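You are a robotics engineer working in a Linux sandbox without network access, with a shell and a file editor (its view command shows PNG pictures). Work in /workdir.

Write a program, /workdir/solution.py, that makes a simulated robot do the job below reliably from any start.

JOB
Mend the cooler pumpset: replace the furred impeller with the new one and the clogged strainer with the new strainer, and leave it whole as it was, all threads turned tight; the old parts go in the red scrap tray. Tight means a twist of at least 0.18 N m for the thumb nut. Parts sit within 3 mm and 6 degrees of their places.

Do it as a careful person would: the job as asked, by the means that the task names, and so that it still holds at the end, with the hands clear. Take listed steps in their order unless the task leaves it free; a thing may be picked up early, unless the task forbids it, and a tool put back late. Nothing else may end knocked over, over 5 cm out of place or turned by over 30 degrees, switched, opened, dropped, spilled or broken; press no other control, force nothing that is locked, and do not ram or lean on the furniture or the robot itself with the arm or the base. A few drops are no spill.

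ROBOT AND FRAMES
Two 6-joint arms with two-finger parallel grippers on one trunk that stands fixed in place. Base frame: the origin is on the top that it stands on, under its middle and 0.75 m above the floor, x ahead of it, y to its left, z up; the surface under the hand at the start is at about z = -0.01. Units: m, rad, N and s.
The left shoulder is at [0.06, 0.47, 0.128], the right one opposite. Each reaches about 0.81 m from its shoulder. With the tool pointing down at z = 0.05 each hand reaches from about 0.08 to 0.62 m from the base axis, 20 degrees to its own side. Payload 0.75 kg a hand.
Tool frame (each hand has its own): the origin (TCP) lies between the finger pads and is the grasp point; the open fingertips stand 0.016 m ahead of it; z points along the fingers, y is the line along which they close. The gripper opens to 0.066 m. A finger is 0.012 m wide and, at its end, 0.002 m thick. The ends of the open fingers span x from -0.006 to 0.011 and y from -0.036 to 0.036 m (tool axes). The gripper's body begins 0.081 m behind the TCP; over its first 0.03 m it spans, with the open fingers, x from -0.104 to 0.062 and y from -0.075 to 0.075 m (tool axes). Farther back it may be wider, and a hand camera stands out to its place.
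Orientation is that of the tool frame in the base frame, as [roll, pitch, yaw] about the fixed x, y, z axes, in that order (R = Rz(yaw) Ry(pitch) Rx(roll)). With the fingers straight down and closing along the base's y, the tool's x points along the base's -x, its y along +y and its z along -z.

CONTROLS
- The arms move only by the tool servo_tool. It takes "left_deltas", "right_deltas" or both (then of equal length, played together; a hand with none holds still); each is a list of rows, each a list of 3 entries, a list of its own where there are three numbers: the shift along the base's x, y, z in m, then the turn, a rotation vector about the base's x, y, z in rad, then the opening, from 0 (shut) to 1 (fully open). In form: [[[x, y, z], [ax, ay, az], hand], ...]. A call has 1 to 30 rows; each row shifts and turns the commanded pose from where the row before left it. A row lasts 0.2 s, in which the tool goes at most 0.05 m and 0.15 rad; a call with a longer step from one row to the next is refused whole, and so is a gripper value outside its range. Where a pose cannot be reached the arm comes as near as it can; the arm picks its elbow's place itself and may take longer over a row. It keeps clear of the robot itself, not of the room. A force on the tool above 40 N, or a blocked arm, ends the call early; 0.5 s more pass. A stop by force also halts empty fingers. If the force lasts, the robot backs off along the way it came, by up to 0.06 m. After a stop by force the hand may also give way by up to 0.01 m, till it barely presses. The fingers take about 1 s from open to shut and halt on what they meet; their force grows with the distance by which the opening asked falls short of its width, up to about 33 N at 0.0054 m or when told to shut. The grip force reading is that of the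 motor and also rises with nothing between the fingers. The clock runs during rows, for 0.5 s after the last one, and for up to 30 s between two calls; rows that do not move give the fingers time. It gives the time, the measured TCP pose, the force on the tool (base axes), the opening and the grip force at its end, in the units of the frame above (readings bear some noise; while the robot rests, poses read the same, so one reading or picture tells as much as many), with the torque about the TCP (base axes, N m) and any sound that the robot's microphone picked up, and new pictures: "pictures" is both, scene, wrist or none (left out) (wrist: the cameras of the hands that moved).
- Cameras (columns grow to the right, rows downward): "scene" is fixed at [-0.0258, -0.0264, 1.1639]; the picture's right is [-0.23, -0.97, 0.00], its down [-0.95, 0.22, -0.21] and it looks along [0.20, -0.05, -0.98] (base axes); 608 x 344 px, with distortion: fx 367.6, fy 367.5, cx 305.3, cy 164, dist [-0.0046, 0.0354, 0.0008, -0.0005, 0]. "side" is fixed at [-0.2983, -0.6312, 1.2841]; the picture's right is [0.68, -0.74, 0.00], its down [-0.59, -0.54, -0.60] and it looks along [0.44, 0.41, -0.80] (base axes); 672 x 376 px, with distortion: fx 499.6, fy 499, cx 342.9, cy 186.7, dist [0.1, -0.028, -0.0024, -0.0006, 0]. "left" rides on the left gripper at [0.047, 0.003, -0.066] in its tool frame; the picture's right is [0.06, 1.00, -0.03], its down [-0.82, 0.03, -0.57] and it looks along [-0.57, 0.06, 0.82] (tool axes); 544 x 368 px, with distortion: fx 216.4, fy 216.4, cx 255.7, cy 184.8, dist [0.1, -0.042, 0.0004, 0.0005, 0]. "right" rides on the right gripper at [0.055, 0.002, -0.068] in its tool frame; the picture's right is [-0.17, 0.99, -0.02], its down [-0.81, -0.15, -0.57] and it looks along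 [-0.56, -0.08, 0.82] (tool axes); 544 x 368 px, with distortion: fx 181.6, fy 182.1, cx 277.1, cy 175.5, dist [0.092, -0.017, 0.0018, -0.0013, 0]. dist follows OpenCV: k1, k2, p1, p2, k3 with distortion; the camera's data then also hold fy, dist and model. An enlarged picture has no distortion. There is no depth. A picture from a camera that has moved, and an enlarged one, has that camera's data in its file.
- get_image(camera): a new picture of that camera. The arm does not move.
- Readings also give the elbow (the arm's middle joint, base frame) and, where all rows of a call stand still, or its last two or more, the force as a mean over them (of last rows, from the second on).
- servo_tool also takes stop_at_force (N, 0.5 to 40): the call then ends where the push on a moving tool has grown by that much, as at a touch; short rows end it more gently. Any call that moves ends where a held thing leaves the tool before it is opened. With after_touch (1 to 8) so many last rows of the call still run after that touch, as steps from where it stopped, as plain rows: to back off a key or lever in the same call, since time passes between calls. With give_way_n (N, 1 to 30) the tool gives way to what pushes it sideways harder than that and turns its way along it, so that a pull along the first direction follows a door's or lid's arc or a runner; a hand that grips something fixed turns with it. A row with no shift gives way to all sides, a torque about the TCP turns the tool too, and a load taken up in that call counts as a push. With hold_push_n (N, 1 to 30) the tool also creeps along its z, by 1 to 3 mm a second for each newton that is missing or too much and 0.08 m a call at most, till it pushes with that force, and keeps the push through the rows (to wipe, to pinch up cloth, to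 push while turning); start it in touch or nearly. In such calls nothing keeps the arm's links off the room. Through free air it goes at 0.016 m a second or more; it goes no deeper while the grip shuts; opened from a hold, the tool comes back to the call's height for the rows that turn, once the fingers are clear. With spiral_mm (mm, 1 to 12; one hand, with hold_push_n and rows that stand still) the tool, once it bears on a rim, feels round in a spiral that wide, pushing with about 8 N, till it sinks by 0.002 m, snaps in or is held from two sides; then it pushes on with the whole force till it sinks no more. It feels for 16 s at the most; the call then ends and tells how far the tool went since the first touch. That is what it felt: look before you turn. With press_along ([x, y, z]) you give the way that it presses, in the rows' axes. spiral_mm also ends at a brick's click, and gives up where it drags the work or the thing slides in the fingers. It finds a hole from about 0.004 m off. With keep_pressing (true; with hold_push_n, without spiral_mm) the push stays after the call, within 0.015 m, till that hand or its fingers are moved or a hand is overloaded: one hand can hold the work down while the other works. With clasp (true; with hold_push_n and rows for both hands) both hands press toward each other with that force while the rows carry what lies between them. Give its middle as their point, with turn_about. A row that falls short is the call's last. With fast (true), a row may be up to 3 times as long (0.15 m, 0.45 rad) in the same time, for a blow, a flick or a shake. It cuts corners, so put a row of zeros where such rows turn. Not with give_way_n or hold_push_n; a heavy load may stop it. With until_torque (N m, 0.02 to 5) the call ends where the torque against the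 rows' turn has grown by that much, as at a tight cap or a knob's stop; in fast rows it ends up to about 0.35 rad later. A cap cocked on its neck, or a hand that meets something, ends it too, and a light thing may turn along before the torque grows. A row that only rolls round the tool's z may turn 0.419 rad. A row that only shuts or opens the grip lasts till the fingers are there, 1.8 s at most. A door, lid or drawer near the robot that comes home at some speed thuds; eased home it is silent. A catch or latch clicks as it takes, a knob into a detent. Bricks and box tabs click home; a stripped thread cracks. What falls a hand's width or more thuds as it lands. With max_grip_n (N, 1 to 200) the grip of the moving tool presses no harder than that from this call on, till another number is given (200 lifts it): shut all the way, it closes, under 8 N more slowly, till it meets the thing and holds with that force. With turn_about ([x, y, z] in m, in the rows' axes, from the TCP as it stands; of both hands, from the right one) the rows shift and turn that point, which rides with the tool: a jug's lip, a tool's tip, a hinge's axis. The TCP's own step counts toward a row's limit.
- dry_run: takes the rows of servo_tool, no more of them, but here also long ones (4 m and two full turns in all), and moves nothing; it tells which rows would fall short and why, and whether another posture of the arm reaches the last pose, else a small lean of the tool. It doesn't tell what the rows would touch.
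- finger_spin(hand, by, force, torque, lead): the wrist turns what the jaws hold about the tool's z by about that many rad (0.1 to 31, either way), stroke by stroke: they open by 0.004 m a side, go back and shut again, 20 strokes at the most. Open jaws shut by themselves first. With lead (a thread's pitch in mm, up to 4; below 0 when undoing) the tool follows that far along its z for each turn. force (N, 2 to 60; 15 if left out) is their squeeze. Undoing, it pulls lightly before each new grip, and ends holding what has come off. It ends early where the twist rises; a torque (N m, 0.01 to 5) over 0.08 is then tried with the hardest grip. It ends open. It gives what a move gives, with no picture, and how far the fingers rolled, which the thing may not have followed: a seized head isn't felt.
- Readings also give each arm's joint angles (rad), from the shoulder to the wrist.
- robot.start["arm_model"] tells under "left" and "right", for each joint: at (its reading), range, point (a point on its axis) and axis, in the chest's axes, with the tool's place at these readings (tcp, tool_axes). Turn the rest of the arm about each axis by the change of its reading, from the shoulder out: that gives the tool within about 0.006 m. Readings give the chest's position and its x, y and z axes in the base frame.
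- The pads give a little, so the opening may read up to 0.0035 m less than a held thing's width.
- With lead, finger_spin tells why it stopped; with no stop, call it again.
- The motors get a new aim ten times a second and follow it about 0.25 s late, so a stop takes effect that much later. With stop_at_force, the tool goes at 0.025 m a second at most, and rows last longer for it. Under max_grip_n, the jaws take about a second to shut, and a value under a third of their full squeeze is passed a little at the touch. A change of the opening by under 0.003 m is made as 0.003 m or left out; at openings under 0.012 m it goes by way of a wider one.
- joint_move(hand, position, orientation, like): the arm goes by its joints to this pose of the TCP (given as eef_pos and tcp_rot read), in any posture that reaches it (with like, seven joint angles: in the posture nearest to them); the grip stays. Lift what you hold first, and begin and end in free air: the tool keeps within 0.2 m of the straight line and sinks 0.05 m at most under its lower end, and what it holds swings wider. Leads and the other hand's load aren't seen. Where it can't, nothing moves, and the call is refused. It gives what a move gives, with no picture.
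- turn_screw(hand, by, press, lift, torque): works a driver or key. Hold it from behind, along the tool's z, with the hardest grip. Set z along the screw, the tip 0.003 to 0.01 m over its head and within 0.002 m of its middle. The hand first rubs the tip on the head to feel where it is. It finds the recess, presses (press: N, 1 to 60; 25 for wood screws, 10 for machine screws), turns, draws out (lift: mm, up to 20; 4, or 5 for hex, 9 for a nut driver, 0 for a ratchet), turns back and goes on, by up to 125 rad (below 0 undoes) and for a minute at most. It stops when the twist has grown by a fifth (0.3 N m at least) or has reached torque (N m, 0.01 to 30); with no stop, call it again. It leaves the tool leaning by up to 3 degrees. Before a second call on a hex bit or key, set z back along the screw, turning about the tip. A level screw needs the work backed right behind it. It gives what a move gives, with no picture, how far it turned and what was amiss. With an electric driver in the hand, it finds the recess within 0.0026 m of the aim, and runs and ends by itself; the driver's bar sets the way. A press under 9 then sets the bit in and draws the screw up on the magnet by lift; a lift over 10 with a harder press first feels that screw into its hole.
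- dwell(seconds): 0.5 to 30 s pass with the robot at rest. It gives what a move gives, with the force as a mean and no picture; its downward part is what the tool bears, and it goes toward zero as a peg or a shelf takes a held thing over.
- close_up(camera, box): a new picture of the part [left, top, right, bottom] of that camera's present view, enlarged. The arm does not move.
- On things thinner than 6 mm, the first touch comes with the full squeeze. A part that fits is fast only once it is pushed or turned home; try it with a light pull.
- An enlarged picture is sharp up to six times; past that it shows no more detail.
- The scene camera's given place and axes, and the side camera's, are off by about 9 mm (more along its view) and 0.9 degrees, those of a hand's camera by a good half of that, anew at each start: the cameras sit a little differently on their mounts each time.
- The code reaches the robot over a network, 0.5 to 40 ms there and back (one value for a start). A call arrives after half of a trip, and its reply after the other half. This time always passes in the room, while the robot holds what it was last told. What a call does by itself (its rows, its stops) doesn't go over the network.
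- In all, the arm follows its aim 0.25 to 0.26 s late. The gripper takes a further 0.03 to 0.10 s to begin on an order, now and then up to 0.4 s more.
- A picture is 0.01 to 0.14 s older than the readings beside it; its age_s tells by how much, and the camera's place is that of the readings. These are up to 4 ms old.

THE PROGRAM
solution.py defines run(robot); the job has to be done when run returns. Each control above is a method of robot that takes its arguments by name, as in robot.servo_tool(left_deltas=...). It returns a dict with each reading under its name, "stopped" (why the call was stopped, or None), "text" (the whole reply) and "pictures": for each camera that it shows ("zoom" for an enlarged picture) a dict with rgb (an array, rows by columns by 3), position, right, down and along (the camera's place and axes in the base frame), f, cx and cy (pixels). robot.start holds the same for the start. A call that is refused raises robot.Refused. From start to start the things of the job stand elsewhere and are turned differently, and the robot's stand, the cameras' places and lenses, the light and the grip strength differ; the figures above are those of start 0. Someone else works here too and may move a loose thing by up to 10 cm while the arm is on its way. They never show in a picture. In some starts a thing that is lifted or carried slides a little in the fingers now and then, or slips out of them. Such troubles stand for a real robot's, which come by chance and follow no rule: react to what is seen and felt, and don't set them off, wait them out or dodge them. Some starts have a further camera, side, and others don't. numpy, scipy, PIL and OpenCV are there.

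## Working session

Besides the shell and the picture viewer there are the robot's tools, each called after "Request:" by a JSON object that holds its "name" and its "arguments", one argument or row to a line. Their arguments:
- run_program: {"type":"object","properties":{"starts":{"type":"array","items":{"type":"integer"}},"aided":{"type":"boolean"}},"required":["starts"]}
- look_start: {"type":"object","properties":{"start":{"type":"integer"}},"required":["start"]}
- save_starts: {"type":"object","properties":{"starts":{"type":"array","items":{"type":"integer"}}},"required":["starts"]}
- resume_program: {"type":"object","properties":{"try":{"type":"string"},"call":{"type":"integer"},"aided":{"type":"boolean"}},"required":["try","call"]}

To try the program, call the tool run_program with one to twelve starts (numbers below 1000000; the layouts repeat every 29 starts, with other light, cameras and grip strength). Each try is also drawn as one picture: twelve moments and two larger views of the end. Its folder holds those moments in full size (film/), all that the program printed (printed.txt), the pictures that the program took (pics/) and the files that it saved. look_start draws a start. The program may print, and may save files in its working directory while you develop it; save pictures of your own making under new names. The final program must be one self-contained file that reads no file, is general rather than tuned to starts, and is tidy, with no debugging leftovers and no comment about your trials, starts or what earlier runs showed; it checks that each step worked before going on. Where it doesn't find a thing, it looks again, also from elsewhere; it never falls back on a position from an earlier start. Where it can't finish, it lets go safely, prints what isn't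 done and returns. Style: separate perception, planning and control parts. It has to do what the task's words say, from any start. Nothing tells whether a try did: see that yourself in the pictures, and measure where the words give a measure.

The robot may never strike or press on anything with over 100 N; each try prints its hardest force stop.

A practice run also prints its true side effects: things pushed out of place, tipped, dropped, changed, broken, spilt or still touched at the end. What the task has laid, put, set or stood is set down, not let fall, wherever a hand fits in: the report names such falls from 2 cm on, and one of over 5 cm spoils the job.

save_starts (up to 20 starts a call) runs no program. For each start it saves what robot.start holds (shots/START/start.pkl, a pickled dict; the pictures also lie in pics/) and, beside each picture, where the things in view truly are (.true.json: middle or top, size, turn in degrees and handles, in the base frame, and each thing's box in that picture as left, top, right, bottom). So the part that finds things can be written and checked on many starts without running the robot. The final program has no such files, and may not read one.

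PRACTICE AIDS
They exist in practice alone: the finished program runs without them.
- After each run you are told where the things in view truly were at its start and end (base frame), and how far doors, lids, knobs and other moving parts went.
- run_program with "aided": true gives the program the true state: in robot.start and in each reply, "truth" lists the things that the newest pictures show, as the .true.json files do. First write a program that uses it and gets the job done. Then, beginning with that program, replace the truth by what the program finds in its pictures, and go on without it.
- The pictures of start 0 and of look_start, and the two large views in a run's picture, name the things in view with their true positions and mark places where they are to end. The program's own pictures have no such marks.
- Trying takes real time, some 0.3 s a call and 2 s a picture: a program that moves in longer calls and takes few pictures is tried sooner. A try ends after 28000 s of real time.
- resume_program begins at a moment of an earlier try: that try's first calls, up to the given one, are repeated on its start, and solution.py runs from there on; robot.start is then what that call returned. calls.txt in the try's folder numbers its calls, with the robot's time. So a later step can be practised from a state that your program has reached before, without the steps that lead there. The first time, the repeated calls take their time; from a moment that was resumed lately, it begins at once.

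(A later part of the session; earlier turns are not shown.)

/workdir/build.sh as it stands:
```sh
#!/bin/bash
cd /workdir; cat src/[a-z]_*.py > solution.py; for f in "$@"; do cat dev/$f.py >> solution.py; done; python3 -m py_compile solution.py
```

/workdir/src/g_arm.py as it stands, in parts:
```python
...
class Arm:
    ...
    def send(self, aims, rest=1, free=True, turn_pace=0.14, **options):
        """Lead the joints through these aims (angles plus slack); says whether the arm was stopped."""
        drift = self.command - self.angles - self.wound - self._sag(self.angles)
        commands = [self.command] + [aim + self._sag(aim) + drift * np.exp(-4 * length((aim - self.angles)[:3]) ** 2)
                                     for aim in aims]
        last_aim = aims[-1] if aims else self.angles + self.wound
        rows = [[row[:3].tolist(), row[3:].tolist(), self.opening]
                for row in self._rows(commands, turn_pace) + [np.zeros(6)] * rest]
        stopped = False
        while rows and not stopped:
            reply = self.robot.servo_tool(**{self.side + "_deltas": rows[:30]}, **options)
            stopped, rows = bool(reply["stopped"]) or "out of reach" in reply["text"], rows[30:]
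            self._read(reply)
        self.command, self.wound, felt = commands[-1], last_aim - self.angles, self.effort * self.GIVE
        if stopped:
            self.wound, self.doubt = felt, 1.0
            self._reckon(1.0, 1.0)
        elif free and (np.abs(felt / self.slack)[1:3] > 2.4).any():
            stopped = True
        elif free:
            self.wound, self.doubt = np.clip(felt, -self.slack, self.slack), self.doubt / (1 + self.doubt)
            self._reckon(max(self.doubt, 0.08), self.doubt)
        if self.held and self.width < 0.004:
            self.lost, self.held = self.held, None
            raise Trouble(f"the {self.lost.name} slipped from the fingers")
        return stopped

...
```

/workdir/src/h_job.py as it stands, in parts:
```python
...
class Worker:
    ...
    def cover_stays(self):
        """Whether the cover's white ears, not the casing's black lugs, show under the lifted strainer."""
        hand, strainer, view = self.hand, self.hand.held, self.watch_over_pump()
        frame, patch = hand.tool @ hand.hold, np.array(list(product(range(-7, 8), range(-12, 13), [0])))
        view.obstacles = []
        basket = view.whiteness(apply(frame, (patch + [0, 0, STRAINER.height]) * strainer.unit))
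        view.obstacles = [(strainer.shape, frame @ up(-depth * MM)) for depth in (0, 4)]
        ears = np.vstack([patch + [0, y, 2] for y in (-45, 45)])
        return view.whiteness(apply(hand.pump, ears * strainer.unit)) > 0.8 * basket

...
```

Request:
{"name": "run_program", "arguments": {
  "starts": [8,95,37,23,14,18,47,19],
  "aided": true
}}

```text
start 8: the program ran to its end; ended at 476 s after 340 calls; force stops 0; side effects: none; picture: runs/044_start8/film.png
truly, at the start (base frame, m): new impeller middle [0.428, -0.045, 0.007], turned -128.0 degrees; pump cover middle [0.311, 0.053, 0.125], turned -83.0 degrees; new strainer middle [0.395, -0.255, 0.009], turned 138.0 degrees; thumb nut middle [0.305, 0.101, 0.148], turned 45.0 degrees; thumb nut middle [0.317, 0.004, 0.148], turned -55.0 degrees; clogged strainer middle [0.311, 0.053, 0.137], turned -83.0 degrees; red scrap tray top [0.246, 0.404, -0.003], turned -88.0 degrees; red scrap tray middle [0.246, 0.404, 0.007], turned -88.0 degrees; peg block middle [0.258, -0.34, 0.013], turned -94.0 degrees; cooler pumpset leaflet middle [0.64, -0.101, 0.136], turned -80.0 degrees
truly, at the end (base frame, m): new impeller middle [0.428, -0.045, 0.007], turned -128.0 degrees; pump cover middle [0.311, 0.054, 0.125], turned -83.0 degrees; new strainer middle [0.395, -0.255, 0.009], turned 138.0 degrees; thumb nut middle [0.208, 0.212, 0.015], turned -48.0 degrees; thumb nut middle [0.132, 0.115, 0.015], turned -101.0 degrees; furred impeller middle [0.311, 0.053, 0.115], turned -83.0 degrees; clogged strainer middle [0.256, 0.389, 0.013], turned -124.0 degrees; red scrap tray top [0.246, 0.404, -0.003], turned -88.0 degrees; red scrap tray middle [0.246, 0.404, 0.007], turned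 -88.0 degrees; peg block middle [0.258, -0.34, 0.013], turned -94.0 degrees
ALL DONE

start 95: the program ran to its end; ended at 479 s after 337 calls; force stops 0; side effects: none; picture: runs/044_start95/film.png
truly, at the start (base frame, m): new impeller middle [0.428, -0.045, 0.007], turned -128.0 degrees; pump cover middle [0.311, 0.053, 0.125], turned -83.0 degrees; new strainer middle [0.395, -0.255, 0.009], turned 138.0 degrees; thumb nut middle [0.305, 0.101, 0.148], turned 45.0 degrees; thumb nut middle [0.317, 0.004, 0.148], turned -55.0 degrees; clogged strainer middle [0.311, 0.053, 0.137], turned -83.0 degrees; red scrap tray top [0.246, 0.404, -0.003], turned -88.0 degrees; red scrap tray middle [0.246, 0.404, 0.007], turned -88.0 degrees; peg block middle [0.258, -0.34, 0.013], turned -94.0 degrees; cooler pumpset leaflet middle [0.64, -0.101, 0.136], turned -80.0 degrees
truly, at the end (base frame, m): new impeller middle [0.428, -0.045, 0.007], turned -128.0 degrees; pump cover middle [0.311, 0.052, 0.125], turned -83.0 degrees; new strainer middle [0.395, -0.255, 0.009], turned 138.0 degrees; thumb nut middle [0.382, 0.229, 0.015], turned -90.0 degrees; thumb nut middle [0.131, 0.114, 0.015], turned -150.0 degrees; furred impeller middle [0.311, 0.053, 0.115], turned -83.0 degrees; clogged strainer middle [0.256, 0.389, 0.013], turned -125.0 degrees; red scrap tray top [0.246, 0.404, -0.003], turned -88.0 degrees; red scrap tray middle [0.246, 0.404, 0.007], turned -88.0 degrees; peg block middle [0.258, -0.34, 0.013], turned -94.0 degrees
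ALL DONE

start 37: the program ran to its end; ended at 482 s after 340 calls; force stops 0; side effects: none; picture: runs/044_start37/film.png
truly, at the start (base frame, m): new impeller middle [0.428, -0.045, 0.007], turned -128.0 degrees; pump cover middle [0.311, 0.053, 0.125], turned -83.0 degrees; new strainer middle [0.395, -0.255, 0.009], turned 138.0 degrees; thumb nut middle [0.305, 0.101, 0.148], turned 45.0 degrees; thumb nut middle [0.317, 0.004, 0.148], turned -55.0 degrees; clogged strainer middle [0.311, 0.053, 0.137], turned -83.0 degrees; red scrap tray top [0.246, 0.404, -0.003], turned -88.0 degrees; red scrap tray middle [0.246, 0.404, 0.007], turned -88.0 degrees; peg block middle [0.258, -0.34, 0.013], turned -94.0 degrees; cooler pumpset leaflet middle [0.64, -0.101, 0.136], turned -80.0 degrees
truly, at the end (base frame, m): new impeller middle [0.428, -0.045, 0.007], turned -128.0 degrees; pump cover middle [0.311, 0.053, 0.125], turned -83.0 degrees; new strainer middle [0.395, -0.255, 0.009], turned 138.0 degrees; thumb nut middle [0.382, 0.229, 0.015], turned -90.0 degrees; thumb nut middle [0.13, 0.115, 0.015], turned -152.0 degrees; furred impeller middle [0.311, 0.053, 0.115], turned -83.0 degrees; clogged strainer middle [0.257, 0.389, 0.013], turned -125.0 degrees; red scrap tray top [0.246, 0.404, -0.003], turned -88.0 degrees; red scrap tray middle [0.246, 0.404, 0.007], turned -88.0 degrees; peg block middle [0.258, -0.34, 0.013], turned -94.0 degrees
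ALL DONE

start 23: the program ran to its end; ended at 528 s after 369 calls; force stops 0; side effects: none; picture: runs/044_start23/film.png
truly, at the start (base frame, m): new impeller middle [0.345, -0.25, 0.013], turned -32.0 degrees; pump cover middle [0.35, 0.02, 0.132], turned -91.0 degrees; new strainer middle [0.165, 0.048, 0.015], turned 62.0 degrees; thumb nut middle [0.351, 0.069, 0.154], turned -91.0 degrees; thumb nut middle [0.349, -0.028, 0.155], turned -110.0 degrees; clogged strainer middle [0.35, 0.02, 0.144], turned -91.0 degrees; red scrap tray top [0.388, 0.251, 0.002], turned -97.0 degrees; red scrap tray middle [0.388, 0.251, 0.013], turned -97.0 degrees; peg block middle [0.253, -0.359, 0.011], turned -92.0 degrees
truly, at the end (base frame, m): new impeller middle [0.345, -0.25, 0.013], turned -32.0 degrees; pump cover middle [0.35, 0.02, 0.132], turned -91.0 degrees; new strainer middle [0.165, 0.048, 0.015], turned 62.0 degrees; thumb nut middle [0.207, 0.186, 0.021], turned 34.0 degrees; thumb nut middle [0.384, -0.161, 0.021], turned 82.0 degrees; furred impeller middle [0.35, 0.02, 0.121], turned -91.0 degrees; clogged strainer middle [0.376, 0.235, 0.019], turned 121.0 degrees; red scrap tray top [0.388, 0.251, 0.002], turned -97.0 degrees; peg block middle [0.253, -0.359, 0.011], turned -92.0 degrees; red scrap tray middle [0.388, 0.251, 0.013], turned -97.0 degrees
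ALL DONE

start 14: the program ran to its end; ended at 439 s after 316 calls; force stops 0; side effects: none; picture: runs/044_start14/film.png
truly, at the start (base frame, m): new impeller middle [0.243, -0.177, 0.013], turned 111.0 degrees; pump cover middle [0.329, -0.075, 0.137], turned -90.0 degrees; new strainer middle [0.383, -0.244, 0.015], turned 79.0 degrees; thumb nut middle [0.329, -0.024, 0.162], turned 115.0 degrees; thumb nut middle [0.33, -0.126, 0.162], turned 145.0 degrees; clogged strainer middle [0.329, -0.075, 0.15], turned -90.0 degrees; red scrap tray top [0.196, 0.243, 0.001], turned -116.0 degrees; red scrap tray middle [0.196, 0.243, 0.012], turned -116.0 degrees; peg block middle [0.285, -0.493, 0.019], turned -84.0 degrees; cooler pumpset leaflet middle [0.661, -0.284, 0.13], turned -89.0 degrees
truly, at the end (base frame, m): new impeller middle [0.243, -0.177, 0.013], turned 111.0 degrees; pump cover middle [0.329, -0.075, 0.137], turned -90.0 degrees; new strainer middle [0.383, -0.244, 0.015], turned 79.0 degrees; thumb nut middle [0.174, 0.017, 0.021], turned 44.0 degrees; thumb nut middle [0.274, -0.284, 0.021], turned 29.0 degrees; furred impeller middle [0.329, -0.075, 0.126], turned -90.0 degrees; clogged strainer middle [0.194, 0.261, 0.019], turned 29.0 degrees; red scrap tray top [0.196, 0.242, 0.001], turned -116.0 degrees; peg block middle [0.285, -0.493, 0.019], turned -84.0 degrees; red scrap tray middle [0.196, 0.242, 0.012], turned -116.0 degrees
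ALL DONE

start 18: the program ran to its end; ended at 457 s after 317 calls; force stops 0; side effects: none; picture: runs/044_start18/film.png
truly, at the start (base frame, m): new impeller middle [0.449, -0.284, 0.007], turned 168.0 degrees; pump cover middle [0.309, -0.078, 0.132], turned -88.0 degrees; new strainer middle [0.372, -0.346, 0.009], turned -97.0 degrees; thumb nut middle [0.307, -0.027, 0.156], turned -179.0 degrees; thumb nut middle [0.311, -0.13, 0.156], turned 74.0 degrees; clogged strainer middle [0.309, -0.078, 0.145], turned -88.0 degrees; red scrap tray top [0.24, 0.26, -0.004], turned -118.0 degrees; peg block middle [0.233, -0.43, 0.004], turned -95.0 degrees; red scrap tray middle [0.24, 0.26, 0.007], turned -118.0 degrees; cooler pumpset leaflet middle [0.635, -0.299, 0.117], turned -95.0 degrees
truly, at the end (base frame, m): new impeller middle [0.449, -0.284, 0.007], turned 168.0 degrees; pump cover middle [0.31, -0.078, 0.132], turned -88.0 degrees; new strainer middle [0.372, -0.346, 0.009], turned -97.0 degrees; thumb nut middle [0.123, -0.119, 0.015], turned -36.0 degrees; thumb nut middle [0.272, -0.263, 0.015], turned -94.0 degrees; furred impeller middle [0.309, -0.078, 0.121], turned -88.0 degrees; clogged strainer middle [0.24, 0.243, 0.013], turned 22.0 degrees; red scrap tray top [0.24, 0.26, -0.004], turned -118.0 degrees; peg block middle [0.233, -0.43, 0.004], turned -95.0 degrees; red scrap tray middle [0.24, 0.26, 0.007], turned -118.0 degrees
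ALL DONE

start 47: the program ran to its end; ended at 474 s after 339 calls; force stops 0; side effects: none; picture: runs/044_start47/film.png
truly, at the start (base frame, m): new impeller middle [0.449, -0.284, 0.007], turned 168.0 degrees; pump cover middle [0.309, -0.078, 0.132], turned -88.0 degrees; new strainer middle [0.372, -0.346, 0.009], turned -97.0 degrees; thumb nut middle [0.307, -0.027, 0.156], turned -179.0 degrees; thumb nut middle [0.311, -0.13, 0.156], turned 74.0 degrees; clogged strainer middle [0.309, -0.078, 0.145], turned -88.0 degrees; red scrap tray top [0.24, 0.26, -0.004], turned -118.0 degrees; red scrap tray middle [0.24, 0.26, 0.007], turned -118.0 degrees; peg block middle [0.233, -0.43, 0.004], turned -95.0 degrees; cooler pumpset leaflet middle [0.635, -0.299, 0.117], turned -95.0 degrees
truly, at the end (base frame, m): new impeller middle [0.449, -0.284, 0.007], turned 168.0 degrees; pump cover middle [0.309, -0.078, 0.132], turned -88.0 degrees; new strainer middle [0.372, -0.346, 0.009], turned -97.0 degrees; thumb nut middle [0.124, -0.122, 0.015], turned 12.0 degrees; thumb nut middle [0.283, -0.267, 0.015], turned -98.0 degrees; furred impeller middle [0.309, -0.078, 0.121], turned -88.0 degrees; clogged strainer middle [0.223, 0.251, 0.013], turned -78.0 degrees; red scrap tray top [0.24, 0.26, -0.004], turned -118.0 degrees; peg block middle [0.233, -0.43, 0.004], turned -95.0 degrees; red scrap tray middle [0.24, 0.26, 0.007], turned -118.0 degrees
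ALL DONE

start 19: the program ran to its end; ended at 481 s after 354 calls; force stops 0; side effects: none; picture: runs/044_start19/film.png
truly, at the start (base frame, m): new impeller middle [0.068, -0.185, 0.01], turned -27.0 degrees; pump cover middle [0.303, -0.053, 0.139], turned -89.0 degrees; new strainer middle [0.348, -0.222, 0.012], turned -41.0 degrees; thumb nut middle [0.303, 0.0, 0.164], turned 178.0 degrees; thumb nut middle [0.304, -0.106, 0.162], turned -89.0 degrees; clogged strainer middle [0.303, -0.053, 0.152], turned -89.0 degrees; red scrap tray top [0.18, 0.223, -0.002], turned -92.0 degrees; red scrap tray middle [0.18, 0.223, 0.009], turned -92.0 degrees; cooler pumpset leaflet middle [0.594, -0.267, 0.137], turned -96.0 degrees; peg block middle [0.291, -0.459, 0.007], turned -115.0 degrees
truly, at the end (base frame, m): new impeller middle [0.068, -0.185, 0.01], turned -27.0 degrees; pump cover middle [0.304, -0.053, 0.139], turned -89.0 degrees; new strainer middle [0.348, -0.222, 0.012], turned -41.0 degrees; thumb nut middle [0.136, -0.11, 0.018], turned 15.0 degrees; thumb nut middle [0.219, -0.228, 0.018], turned 43.0 degrees; furred impeller middle [0.303, -0.053, 0.127], turned -89.0 degrees; clogged strainer middle [0.191, 0.239, 0.016], turned 126.0 degrees; red scrap tray top [0.18, 0.223, -0.002], turned -92.0 degrees; peg block middle [0.291, -0.459, 0.007], turned -115.0 degrees; red scrap tray middle [0.18, 0.223, 0.009], turned -92.0 degrees; cooler pumpset leaflet middle [0.594, -0.267, 0.137], turned -96.0 degrees
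ALL DONE
```

```bash
cd /workdir && for r in runs/044_*; do echo "== $r"; grep -h 'wiggle\|cover_stays\|whiteness\|!!' $r/log.txt | tr -s ' ' | sed 's/servo_tool//; s/whiteness/W/; s/ z [0-9.]*//; s/ n 375//' | cut -c1-150 | awk '/!!|cover_stays|plan/{print $0; next} {sub(/^\[[0-9 ]+\]/,""); printf "%s ", $0}'; done
```

```text
== runs/044_start14
 W 78  W 104 n 51 [252 357] cover_stays True rise 10.2 true (0.129, -90.0, 0) (0.144, -89.0, 0)
 W 80  W 142 n 367 [258 361] cover_stays True rise 33.1 true (0.129, -90.0, 0) (0.166, -89.0, 1)
== runs/044_start18
 W 88  W 111 n 82 [256 384] cover_stays True rise 11.1 true (0.124, -88.0, 0) (0.139, -88.0, 0)
 W 94  W 150 n 408 [262 388] cover_stays True rise 31.0 true (0.124, -88.0, 0) (0.159, -88.0, 0)
== runs/044_start19
 W 81  W 52 n 12 [280 404] cover_stays False rise 11.8 true (0.13, -89.0, 0) (0.147, -89.0, 0)
 wiggle rise 13.4  W 79  W 54 n 11 [287 411] cover_stays False rise 13.1 true (0.13, -89.0, 0) (0.148, -89.0, 1)
 wiggle rise 14.5  W 82  W 0 n 0 [296 419] cover_stays False rise 14.1 true (0.13, -89.0, 1) (0.145, -94.0, 5)
 wiggle rise 13.9  W 78  W 0 n 0 [305 428] cover_stays False rise 14.4 true (0.13, -89.0, 0) (0.143, -94.0, 6)
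 wiggle rise 15.2  W 85  W 0 n 0 [314 437] cover_stays False rise 15.4 true (0.13, -89.0, 0) (0.145, -95.0, 6)
 wiggle rise 20.1  W 76  W 110 n 80 [323 446] cover_stays True rise 19.8 true (0.13, -89.0, 0) (0.148, -95.0, 8)
 W 76  W 138 n 122 [327 448] cover_stays True rise 34.9 true (0.13, -89.0, 0) (0.164, -95.0, 8)
== runs/044_start23
 W 72  W 52 n 89 [326 479] cover_stays False rise 13.7 true (0.124, -91.0, 0) (0.141, -92.0, 0)
 wiggle rise 16.1  W 78  W 63 n 76 [339 493] cover_stays True rise 16.4 true (0.124, -91.0, 0) (0.143, -92.0, 0)
 W 78  W 99 n 203 [345 497] cover_stays True rise 35.9 true (0.124, -91.0, 0) (0.161, -93.0, 1)
== runs/044_start37
 W 82  W 0 n 0 [300 442] cover_stays False rise 11.1 true (0.128, -83.0, 0) (0.131, -83.0, 0)
 wiggle rise 13.0  W 83  W 0 n 0 [306 447] cover_stays False rise 13.4 true (0.129, -83.0, 0) (0.133, -83.0, 0)
 wiggle rise 15.9  W 93  W 132 n 40 [314 455] cover_stays True rise 15.2 true (0.119, -83.0, 10) (0.135, -84.0, 1)
 W 85  W 133 n 272 [318 457] cover_stays True rise 30.5 true (0.117, -83.0, 0) (0.15, -84.0, 1)
== runs/044_start47
 W 106  W 118 n 87 [270 392] cover_stays True rise 11.1 true (0.124, -88.0, 0) (0.139, -88.0, 0)
 W 120  W 172 n 459 [276 396] cover_stays True rise 33.3 true (0.124, -88.0, 0) (0.162, -88.0, 0)
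== runs/044_start8
 W 78  W 114 n 52 [310 444] cover_stays True rise 12.6 true (0.117, -83.0, 0) (0.133, -83.0, 0)
 W 81  W 140 n 285 [316 448] cover_stays True rise 33.9 true (0.117, -83.0, 0) (0.153, -84.0, 0)
== runs/044_start95
 W 68  W 32 n 18 [300 440] cover_stays False rise 11.1 true (0.127, -83.0, 0) (0.131, -83.0, 0)
 wiggle rise 17.4  W 75  W 116 n 144 [310 450] cover_stays True rise 16.8 true (0.117, -83.0, 0) (0.137, -82.0, 0)
 W 76  W 128 n 234 [315 454] cover_stays True rise 29.2 true (0.117, -83.0, 0) (0.149, -82.0, 0)
```

```bash
cd /workdir && ./build.sh debug trace && rm -rf src_045 && cp -r src src_045 && grep -c "" solution.py
```

```text
2207
```

Request:
{"name": "run_program", "arguments": {
  "starts": [116,117,118,119,120,121,122,123,125,126,127,128]
}}

```text
start 116: the program ran to its end; ended at 1609 s after 1202 calls; force stops 0; side effects: none; picture: runs/045_start116/film.png
truly, at the start (base frame, m): new impeller middle [0.13, -0.067, 0.005], turned 19.0 degrees; pump cover middle [0.289, -0.012, 0.128], turned -96.0 degrees; new strainer middle [0.333, -0.266, 0.007], turned 109.0 degrees; thumb nut middle [0.294, 0.038, 0.15], turned -96.0 degrees; thumb nut middle [0.284, -0.062, 0.153], turned 13.0 degrees; clogged strainer middle [0.289, -0.012, 0.14], turned -96.0 degrees; red scrap tray top [0.348, 0.278, -0.005], turned -93.0 degrees; cooler pumpset leaflet middle [0.596, -0.303, 0.122], turned -96.0 degrees; red scrap tray middle [0.348, 0.278, 0.006], turned -93.0 degrees; peg block middle [0.186, -0.381, 0.012], turned -91.0 degrees
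truly, at the end (base frame, m): new impeller middle [0.289, -0.012, 0.117], turned 143.0 degrees; pump cover middle [0.289, -0.011, 0.128], turned -96.0 degrees; new strainer middle [0.289, -0.011, 0.14], turned 84.0 degrees; thumb nut middle [0.294, 0.038, 0.15], turned 136.0 degrees; thumb nut middle [0.284, -0.062, 0.15], turned 71.0 degrees; furred impeller middle [0.378, 0.326, 0.01], turned 176.0 degrees; clogged strainer middle [0.338, 0.265, 0.012], turned 123.0 degrees; red scrap tray top [0.348, 0.278, -0.005], turned -93.0 degrees; peg block middle [0.186, -0.381, 0.012], turned -91.0 degrees; red scrap tray middle [0.348, 0.278, 0.006], turned -93.0 degrees; cooler pumpset leaflet middle [0.596, -0.303, 0.122], turned -96.0 degrees
Trying to put the left nut on: the left nut is not where it was.
ALL DONE

start 117: the program ran to its end; ended at 1307 s after 990 calls; force stops 0; side effects: none; picture: runs/045_start117/film.png
truly, at the start (base frame, m): new impeller middle [0.251, -0.337, 0.008], turned 153.0 degrees; pump cover middle [0.338, -0.091, 0.126], turned -85.0 degrees; new strainer middle [0.457, -0.371, 0.01], turned 160.0 degrees; thumb nut middle [0.333, -0.043, 0.147], turned -85.0 degrees; thumb nut middle [0.342, -0.139, 0.149], turned -44.0 degrees; clogged strainer middle [0.338, -0.091, 0.137], turned -85.0 degrees; red scrap tray top [0.197, 0.176, -0.002], turned -86.0 degrees; peg block middle [0.303, -0.511, 0.015], turned -117.0 degrees; red scrap tray middle [0.197, 0.176, 0.009], turned -86.0 degrees
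truly, at the end (base frame, m): new impeller middle [0.338, -0.09, 0.115], turned 34.0 degrees; pump cover middle [0.337, -0.09, 0.126], turned -85.0 degrees; new strainer middle [0.337, -0.09, 0.137], turned -85.0 degrees; thumb nut middle [0.333, -0.043, 0.147], turned 120.0 degrees; thumb nut middle [0.342, -0.139, 0.147], turned -177.0 degrees; furred impeller middle [0.151, 0.109, 0.012], turned -177.0 degrees; clogged strainer middle [0.188, 0.16, 0.014], turned -48.0 degrees; red scrap tray top [0.197, 0.176, -0.002], turned -86.0 degrees; peg block middle [0.303, -0.511, 0.015], turned -117.0 degrees
ALL DONE

start 118: the program ran to its end; ended at 1409 s after 1057 calls; force stops 1, the hardest at 40 N; side effects: none; picture: runs/045_start118/film.png
truly, at the start (base frame, m): new impeller middle [0.197, -0.135, 0.005], turned -90.0 degrees; pump cover middle [0.326, 0.003, 0.124], turned -86.0 degrees; new strainer middle [0.324, -0.233, 0.007], turned 114.0 degrees; thumb nut middle [0.322, 0.052, 0.147], turned -28.0 degrees; thumb nut middle [0.329, -0.046, 0.145], turned -86.0 degrees; clogged strainer middle [0.326, 0.003, 0.136], turned -86.0 degrees; red scrap tray top [0.333, 0.223, -0.005], turned -94.0 degrees; red scrap tray middle [0.333, 0.223, 0.006], turned -94.0 degrees; peg block middle [0.24, -0.383, 0.003], turned -123.0 degrees
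truly, at the end (base frame, m): new impeller middle [0.326, 0.003, 0.114], turned -23.0 degrees; pump cover middle [0.325, 0.003, 0.124], turned -86.0 degrees; new strainer middle [0.326, 0.003, 0.136], turned 94.0 degrees; thumb nut middle [0.322, 0.052, 0.146], turned 137.0 degrees; thumb nut middle [0.329, -0.046, 0.146], turned 111.0 degrees; furred impeller middle [0.375, 0.273, 0.009], turned -95.0 degrees; clogged strainer middle [0.32, 0.211, 0.011], turned 125.0 degrees; red scrap tray top [0.333, 0.223, -0.005], turned -94.0 degrees; peg block middle [0.24, -0.383, 0.003], turned -123.0 degrees; red scrap tray middle [0.333, 0.223, 0.006], turned -94.0 degrees; cooler pumpset leaflet middle [0.593, -0.338, 0.125], turned -99.0 degrees
Trying to fit the new strainer: the new strainer is not where it was.
ALL DONE

start 119: the program ran to its end; ended at 1124 s after 877 calls; force stops 0; side effects: none; picture: runs/045_start119/film.png
truly, at the start (base frame, m): new impeller middle [0.085, -0.213, 0.006], turned 70.0 degrees; pump cover middle [0.227, -0.025, 0.128], turned -85.0 degrees; new strainer middle [0.287, -0.231, 0.008], turned -51.0 degrees; thumb nut middle [0.222, 0.025, 0.15], turned -85.0 degrees; thumb nut middle [0.231, -0.075, 0.15], turned -85.0 degrees; clogged strainer middle [0.227, -0.025, 0.14], turned -85.0 degrees; red scrap tray top [0.268, 0.305, -0.005], turned -43.0 degrees; cooler pumpset leaflet middle [0.556, -0.135, 0.118], turned -80.0 degrees; red scrap tray middle [0.268, 0.305, 0.007], turned -43.0 degrees; peg block middle [0.269, -0.414, 0.004], turned -62.0 degrees
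truly, at the end (base frame, m): new impeller middle [0.227, -0.024, 0.117], turned -24.0 degrees; pump cover middle [0.227, -0.024, 0.128], turned -85.0 degrees; new strainer middle [0.227, -0.024, 0.14], turned -85.0 degrees; thumb nut middle [0.222, 0.025, 0.15], turned 60.0 degrees; thumb nut middle [0.231, -0.075, 0.15], turned 135.0 degrees; furred impeller middle [0.219, 0.313, 0.01], turned -84.0 degrees; clogged strainer middle [0.293, 0.305, 0.012], turned 105.0 degrees; red scrap tray top [0.268, 0.305, -0.005], turned -43.0 degrees; peg block middle [0.269, -0.414, 0.004], turned -62.0 degrees; red scrap tray middle [0.268, 0.305, 0.007], turned -43.0 degrees
Trying to fit the new strainer: the new strainer is not where it was.
ALL DONE

start 120: the program ran to its end; ended at 1268 s after 954 calls; force stops 0; side effects: none; picture: runs/045_start120/film.png
truly, at the start (base frame, m): new impeller middle [0.177, -0.091, 0.012], turned -132.0 degrees; pump cover middle [0.289, -0.069, 0.144], turned -86.0 degrees; new strainer middle [0.1, -0.269, 0.014], turned -107.0 degrees; thumb nut middle [0.285, -0.015, 0.17], turned 90.0 degrees; thumb nut middle [0.293, -0.123, 0.168], turned -86.0 degrees; clogged strainer middle [0.289, -0.069, 0.157], turned -86.0 degrees; red scrap tray top [0.37, 0.226, 0.0], turned -118.0 degrees; cooler pumpset leaflet middle [0.583, -0.198, 0.119], turned -70.0 degrees; peg block middle [0.324, -0.446, 0.019], turned -117.0 degrees; red scrap tray middle [0.37, 0.226, 0.011], turned -118.0 degrees
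truly, at the end (base frame, m): new impeller middle [0.289, -0.069, 0.132], turned 90.0 degrees; pump cover middle [0.289, -0.069, 0.144], turned -86.0 degrees; new strainer middle [0.29, -0.068, 0.157], turned 94.0 degrees; thumb nut middle [0.285, -0.015, 0.168], turned 23.0 degrees; thumb nut middle [0.293, -0.123, 0.168], turned 137.0 degrees; furred impeller middle [0.43, 0.254, 0.016], turned -114.0 degrees; clogged strainer middle [0.355, 0.216, 0.018], turned -79.0 degrees; red scrap tray top [0.37, 0.226, 0.0], turned -118.0 degrees; peg block middle [0.324, -0.446, 0.019], turned -117.0 degrees; red scrap tray middle [0.37, 0.226, 0.011], turned -118.0 degrees
ALL DONE

start 121: the program ran to its end; ended at 1396 s after 1127 calls; force stops 0; side effects: none; picture: runs/045_start121/film.png
truly, at the start (base frame, m): new impeller middle [0.132, -0.076, 0.008], turned 109.0 degrees; pump cover middle [0.333, 0.021, 0.141], turned -89.0 degrees; new strainer middle [0.34, -0.209, 0.01], turned -144.0 degrees; thumb nut middle [0.333, 0.075, 0.166], turned -101.0 degrees; thumb nut middle [0.334, -0.034, 0.166], turned -58.0 degrees; clogged strainer middle [0.333, 0.021, 0.154], turned -89.0 degrees; red scrap tray top [0.467, 0.234, -0.004], turned -62.0 degrees; peg block middle [0.222, -0.35, 0.006], turned -79.0 degrees; red scrap tray middle [0.467, 0.234, 0.007], turned -62.0 degrees
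truly, at the end (base frame, m): new impeller middle [0.333, 0.021, 0.129], turned -150.0 degrees; pump cover middle [0.334, 0.021, 0.141], turned -89.0 degrees; new strainer middle [0.334, 0.02, 0.154], turned 91.0 degrees; thumb nut middle [0.333, 0.075, 0.165], turned -42.0 degrees; thumb nut middle [0.334, -0.034, 0.165], turned 77.0 degrees; furred impeller middle [0.417, 0.262, 0.012], turned 116.0 degrees; clogged strainer middle [0.483, 0.231, 0.014], turned 83.0 degrees; red scrap tray top [0.467, 0.234, -0.004], turned -62.0 degrees; peg block middle [0.222, -0.35, 0.006], turned -79.0 degrees; red scrap tray middle [0.467, 0.234, 0.007], turned -62.0 degrees; cooler pumpset leaflet middle [0.633, -0.305, 0.126], turned -85.0 degrees
Trying to put the cover back: the cover is not where it was.
ALL DONE

start 122: the program ran to its end; ended at 1202 s after 938 calls; force stops 0; side effects: none; picture: runs/045_start122/film.png
truly, at the start (base frame, m): new impeller middle [0.236, -0.241, 0.014], turned 133.0 degrees; pump cover middle [0.275, -0.035, 0.147], turned -87.0 degrees; new strainer middle [0.352, -0.273, 0.016], turned -48.0 degrees; thumb nut middle [0.272, 0.02, 0.172], turned -87.0 degrees; thumb nut middle [0.279, -0.089, 0.172], turned -87.0 degrees; clogged strainer middle [0.275, -0.035, 0.16], turned -87.0 degrees; red scrap tray top [0.406, 0.256, 0.002], turned -109.0 degrees; peg block middle [0.254, -0.371, 0.012], turned -52.0 degrees; cooler pumpset leaflet middle [0.585, -0.234, 0.129], turned -82.0 degrees; red scrap tray middle [0.406, 0.256, 0.013], turned -109.0 degrees
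truly, at the end (base frame, m): new impeller middle [0.275, -0.035, 0.135], turned -24.0 degrees; pump cover middle [0.275, -0.034, 0.147], turned -86.0 degrees; new strainer middle [0.275, -0.035, 0.161], turned -87.0 degrees; thumb nut middle [0.272, 0.02, 0.172], turned -99.0 degrees; thumb nut middle [0.279, -0.089, 0.172], turned -6.0 degrees; furred impeller middle [0.45, 0.301, 0.018], turned 115.0 degrees; clogged strainer middle [0.391, 0.246, 0.02], turned 108.0 degrees; red scrap tray top [0.407, 0.256, 0.002], turned -109.0 degrees; peg block middle [0.254, -0.371, 0.012], turned -52.0 degrees; red scrap tray middle [0.407, 0.256, 0.013], turned -109.0 degrees
ALL DONE

start 123: the program ran to its end; ended at 1116 s after 855 calls; force stops 1, the hardest at 40 N; side effects: none; picture: runs/045_start123/film.png
truly, at the start (base frame, m): new impeller middle [0.337, -0.232, 0.005], turned -178.0 degrees; pump cover middle [0.329, -0.028, 0.131], turned -96.0 degrees; new strainer middle [0.214, -0.142, 0.007], turned 22.0 degrees; thumb nut middle [0.334, 0.024, 0.154], turned -96.0 degrees; thumb nut middle [0.324, -0.079, 0.154], turned -96.0 degrees; clogged strainer middle [0.329, -0.028, 0.144], turned -96.0 degrees; red scrap tray top [0.202, 0.235, -0.006], turned -110.0 degrees; red scrap tray middle [0.202, 0.235, 0.006], turned -110.0 degrees; cooler pumpset leaflet middle [0.587, -0.246, 0.122], turned -98.0 degrees
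truly, at the end (base frame, m): new impeller middle [0.329, -0.028, 0.12], turned -160.0 degrees; pump cover middle [0.328, -0.028, 0.131], turned -96.0 degrees; new strainer middle [0.328, -0.028, 0.144], turned -96.0 degrees; thumb nut middle [0.334, 0.024, 0.154], turned 53.0 degrees; thumb nut middle [0.324, -0.079, 0.154], turned -178.0 degrees; furred impeller middle [0.16, 0.206, 0.01], turned 113.0 degrees; clogged strainer middle [0.217, 0.243, 0.012], turned 108.0 degrees; red scrap tray top [0.202, 0.234, -0.006], turned -110.0 degrees; peg block middle [0.228, -0.449, 0.003], turned -142.0 degrees; red scrap tray middle [0.202, 0.234, 0.006], turned -110.0 degrees; cooler pumpset leaflet middle [0.587, -0.246, 0.122], turned -98.0 degrees
ALL DONE

start 125: the program ran to its end; ended at 1277 s after 957 calls; force stops 2, the hardest at 40 N; side effects: none; picture: runs/045_start125/film.png
truly, at the start (base frame, m): new impeller middle [0.291, -0.25, 0.008], turned 131.0 degrees; pump cover middle [0.349, -0.064, 0.135], turned -86.0 degrees; new strainer middle [0.38, -0.305, 0.01], turned -91.0 degrees; thumb nut middle [0.345, -0.012, 0.159], turned -155.0 degrees; thumb nut middle [0.354, -0.117, 0.159], turned -86.0 degrees; clogged strainer middle [0.349, -0.064, 0.148], turned -86.0 degrees; red scrap tray top [0.34, 0.244, -0.003], turned -119.0 degrees; red scrap tray middle [0.34, 0.244, 0.008], turned -119.0 degrees; peg block middle [0.379, -0.473, 0.015], turned -132.0 degrees; cooler pumpset leaflet middle [0.635, -0.214, 0.133], turned -82.0 degrees
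truly, at the end (base frame, m): new impeller middle [0.349, -0.065, 0.124], turned -21.0 degrees; pump cover middle [0.349, -0.064, 0.135], turned -87.0 degrees; new strainer middle [0.35, -0.064, 0.148], turned 94.0 degrees; thumb nut middle [0.345, -0.012, 0.159], turned 58.0 degrees; thumb nut middle [0.354, -0.117, 0.159], turned 10.0 degrees; furred impeller middle [0.336, 0.293, 0.012], turned -166.0 degrees; clogged strainer middle [0.35, 0.224, 0.014], turned -151.0 degrees; red scrap tray top [0.34, 0.243, -0.003], turned -119.0 degrees; peg block middle [0.379, -0.473, 0.015], turned -132.0 degrees; red scrap tray middle [0.34, 0.243, 0.008], turned -119.0 degrees
ALL DONE

start 126: the program ran to its end; ended at 1220 s after 936 calls; force stops 0; side effects: none; picture: runs/045_start126/film.png
truly, at the start (base frame, m): new impeller middle [0.178, -0.09, 0.01], turned 68.0 degrees; pump cover middle [0.305, -0.113, 0.141], turned -93.0 degrees; new strainer middle [0.345, -0.352, 0.012], turned -176.0 degrees; thumb nut middle [0.308, -0.059, 0.166], turned -37.0 degrees; thumb nut middle [0.302, -0.167, 0.165], turned 112.0 degrees; clogged strainer middle [0.305, -0.113, 0.154], turned -93.0 degrees; red scrap tray top [0.376, 0.182, -0.002], turned -88.0 degrees; peg block middle [0.25, -0.449, 0.008], turned -44.0 degrees; red scrap tray middle [0.376, 0.182, 0.01], turned -88.0 degrees; cooler pumpset leaflet middle [0.62, -0.376, 0.134], turned -92.0 degrees
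truly, at the end (base frame, m): new impeller middle [0.305, -0.113, 0.129], turned -149.0 degrees; pump cover middle [0.305, -0.113, 0.141], turned -92.0 degrees; new strainer middle [0.305, -0.112, 0.154], turned -92.0 degrees; thumb nut middle [0.308, -0.059, 0.165], turned 159.0 degrees; thumb nut middle [0.302, -0.167, 0.165], turned -164.0 degrees; furred impeller middle [0.416, 0.229, 0.014], turned -41.0 degrees; clogged strainer middle [0.367, 0.166, 0.017], turned -44.0 degrees; red scrap tray top [0.376, 0.182, -0.002], turned -88.0 degrees; peg block middle [0.25, -0.449, 0.008], turned -44.0 degrees; cooler pumpset leaflet middle [0.62, -0.376, 0.134], turned -92.0 degrees; red scrap tray middle [0.376, 0.182, 0.01], turned -88.0 degrees
Trying to fit the new impeller: the new impeller is not where it was.
ALL DONE

start 127: the program ran to its end; ended at 1298 s after 989 calls; force stops 1, the hardest at 40 N; side effects: none; picture: runs/045_start127/film.png
truly, at the start (base frame, m): new impeller middle [0.109, -0.086, 0.012], turned 152.0 degrees; pump cover middle [0.207, -0.033, 0.142], turned -83.0 degrees; new strainer middle [0.274, -0.177, 0.014], turned -147.0 degrees; thumb nut middle [0.2, 0.02, 0.167], turned -151.0 degrees; thumb nut middle [0.213, -0.086, 0.166], turned -143.0 degrees; clogged strainer middle [0.207, -0.033, 0.155], turned -83.0 degrees; red scrap tray top [0.22, 0.21, 0.0], turned -84.0 degrees; cooler pumpset leaflet middle [0.52, -0.207, 0.138], turned -79.0 degrees; peg block middle [0.249, -0.371, 0.01], turned -128.0 degrees; red scrap tray middle [0.22, 0.21, 0.012], turned -84.0 degrees
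truly, at the end (base frame, m): new impeller middle [0.207, -0.033, 0.13], turned -87.0 degrees; pump cover middle [0.207, -0.033, 0.142], turned -84.0 degrees; new strainer middle [0.207, -0.032, 0.155], turned -83.0 degrees; thumb nut middle [0.2, 0.02, 0.165], turned 23.0 degrees; thumb nut middle [0.213, -0.086, 0.165], turned -22.0 degrees; furred impeller middle [0.182, 0.245, 0.016], turned -45.0 degrees; clogged strainer middle [0.234, 0.193, 0.018], turned 58.0 degrees; red scrap tray top [0.221, 0.21, 0.0], turned -84.0 degrees; peg block middle [0.249, -0.371, 0.01], turned -128.0 degrees; red scrap tray middle [0.221, 0.21, 0.012], turned -84.0 degrees; cooler pumpset leaflet middle [0.52, -0.207, 0.138], turned -79.0 degrees
ALL DONE

start 128: the program ran to its end; ended at 1316 s after 1010 calls; force stops 0; side effects: none; picture: runs/045_start128/film.png
truly, at the start (base frame, m): new impeller middle [0.205, -0.264, 0.013], turned 68.0 degrees; pump cover middle [0.306, -0.098, 0.149], turned -84.0 degrees; new strainer middle [0.44, -0.041, 0.015], turned 63.0 degrees; thumb nut middle [0.3, -0.042, 0.176], turned 85.0 degrees; thumb nut middle [0.312, -0.154, 0.174], turned -84.0 degrees; clogged strainer middle [0.306, -0.098, 0.163], turned -84.0 degrees; red scrap tray top [0.161, 0.242, 0.001], turned -91.0 degrees; red scrap tray middle [0.161, 0.242, 0.012], turned -91.0 degrees; peg block middle [0.268, -0.501, 0.02], turned -82.0 degrees; cooler pumpset leaflet middle [0.632, -0.359, 0.131], turned -82.0 degrees
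truly, at the end (base frame, m): new impeller middle [0.306, -0.098, 0.137], turned -83.0 degrees; pump cover middle [0.306, -0.098, 0.149], turned -84.0 degrees; new strainer middle [0.306, -0.097, 0.163], turned 97.0 degrees; thumb nut middle [0.3, -0.042, 0.174], turned -76.0 degrees; thumb nut middle [0.312, -0.154, 0.174], turned -2.0 degrees; furred impeller middle [0.129, 0.288, 0.017], turned -137.0 degrees; clogged strainer middle [0.17, 0.224, 0.02], turned 51.0 degrees; red scrap tray top [0.161, 0.241, 0.001], turned -91.0 degrees; peg block middle [0.268, -0.501, 0.02], turned -82.0 degrees; red scrap tray middle [0.161, 0.241, 0.012], turned -91.0 degrees; cooler pumpset leaflet middle [0.632, -0.359, 0.131], turned -82.0 degrees
ALL DONE
```

```bash
cd /workdir && diff -r src src_045 && echo same; wc -l src/*.py; cat build.sh; grep -H '!!' runs/045_*/log.txt | head -40
```

```text
same
   105 src/a_geometry.py
    86 src/b_shape.py
   197 src/c_parts.py
   197 src/d_view.py
   304 src/e_table.py
   316 src/f_plan.py
   260 src/g_arm.py
   635 src/h_job.py
  2100 total
#!/bin/bash
cd /workdir; cat src/[a-z]_*.py > solution.py; for f in "$@"; do cat dev/$f.py >> solution.py; done; python3 -m py_compile solution.py
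runs/045_start116/log.txt:[864 1131] !! TROUBLE the left nut is not where it was ['move', 'carry_out', 'pick_up', 'approach', 'watch_loose']
runs/045_start118/log.txt:[424 601]    !! servo_tool ['stopped in row 3 (left hand): the force on the tool passed its limit at 40 N (the readings are from after the stop); the commanded pose is now the measured one']
runs/045_start118/log.txt:[585 783] !! TROUBLE the new strainer is not where it was ['move', 'carry_out', 'pick_up', 'approach', 'watch_loose']
runs/045_start119/log.txt:[502 654] !! TROUBLE the new strainer is not where it was ['move', 'carry_out', 'pick_up', 'approach', 'watch_loose']
runs/045_start121/log.txt:[470 645] !! TROUBLE the cover is not where it was ['move', 'carry_out', 'pick_up', 'approach', 'watch_loose']
runs/045_start123/log.txt:[432 585]    !! servo_tool ['stopped in row 3 (right hand): the force on the tool passed its limit at 40 N (the readings are from after the stop); the commanded pose is now the measured one']
runs/045_start125/log.txt:[220 327]    !! servo_tool ['stopped in row 3 (right hand): the force on the tool passed its limit at 40 N (the readings are from after the stop); the commanded pose is now the measured one']
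runs/045_start125/log.txt:[836 1134]    !! servo_tool ['stopped in row 6 (right hand): the force on the tool passed its limit at 40 N (the readings are from after the stop); the commanded pose is now the measured one']
runs/045_start126/log.txt:[427 599] !! TROUBLE the new impeller is not where it was ['move', 'carry_out', 'pick_up', 'approach', 'watch_loose']
runs/045_start127/log.txt:[496 687]    !! servo_tool ['stopped in row 3 (right hand): the force on the tool passed its limit at 40 N (the readings are from after the stop); the commanded pose is now the measured one']
```

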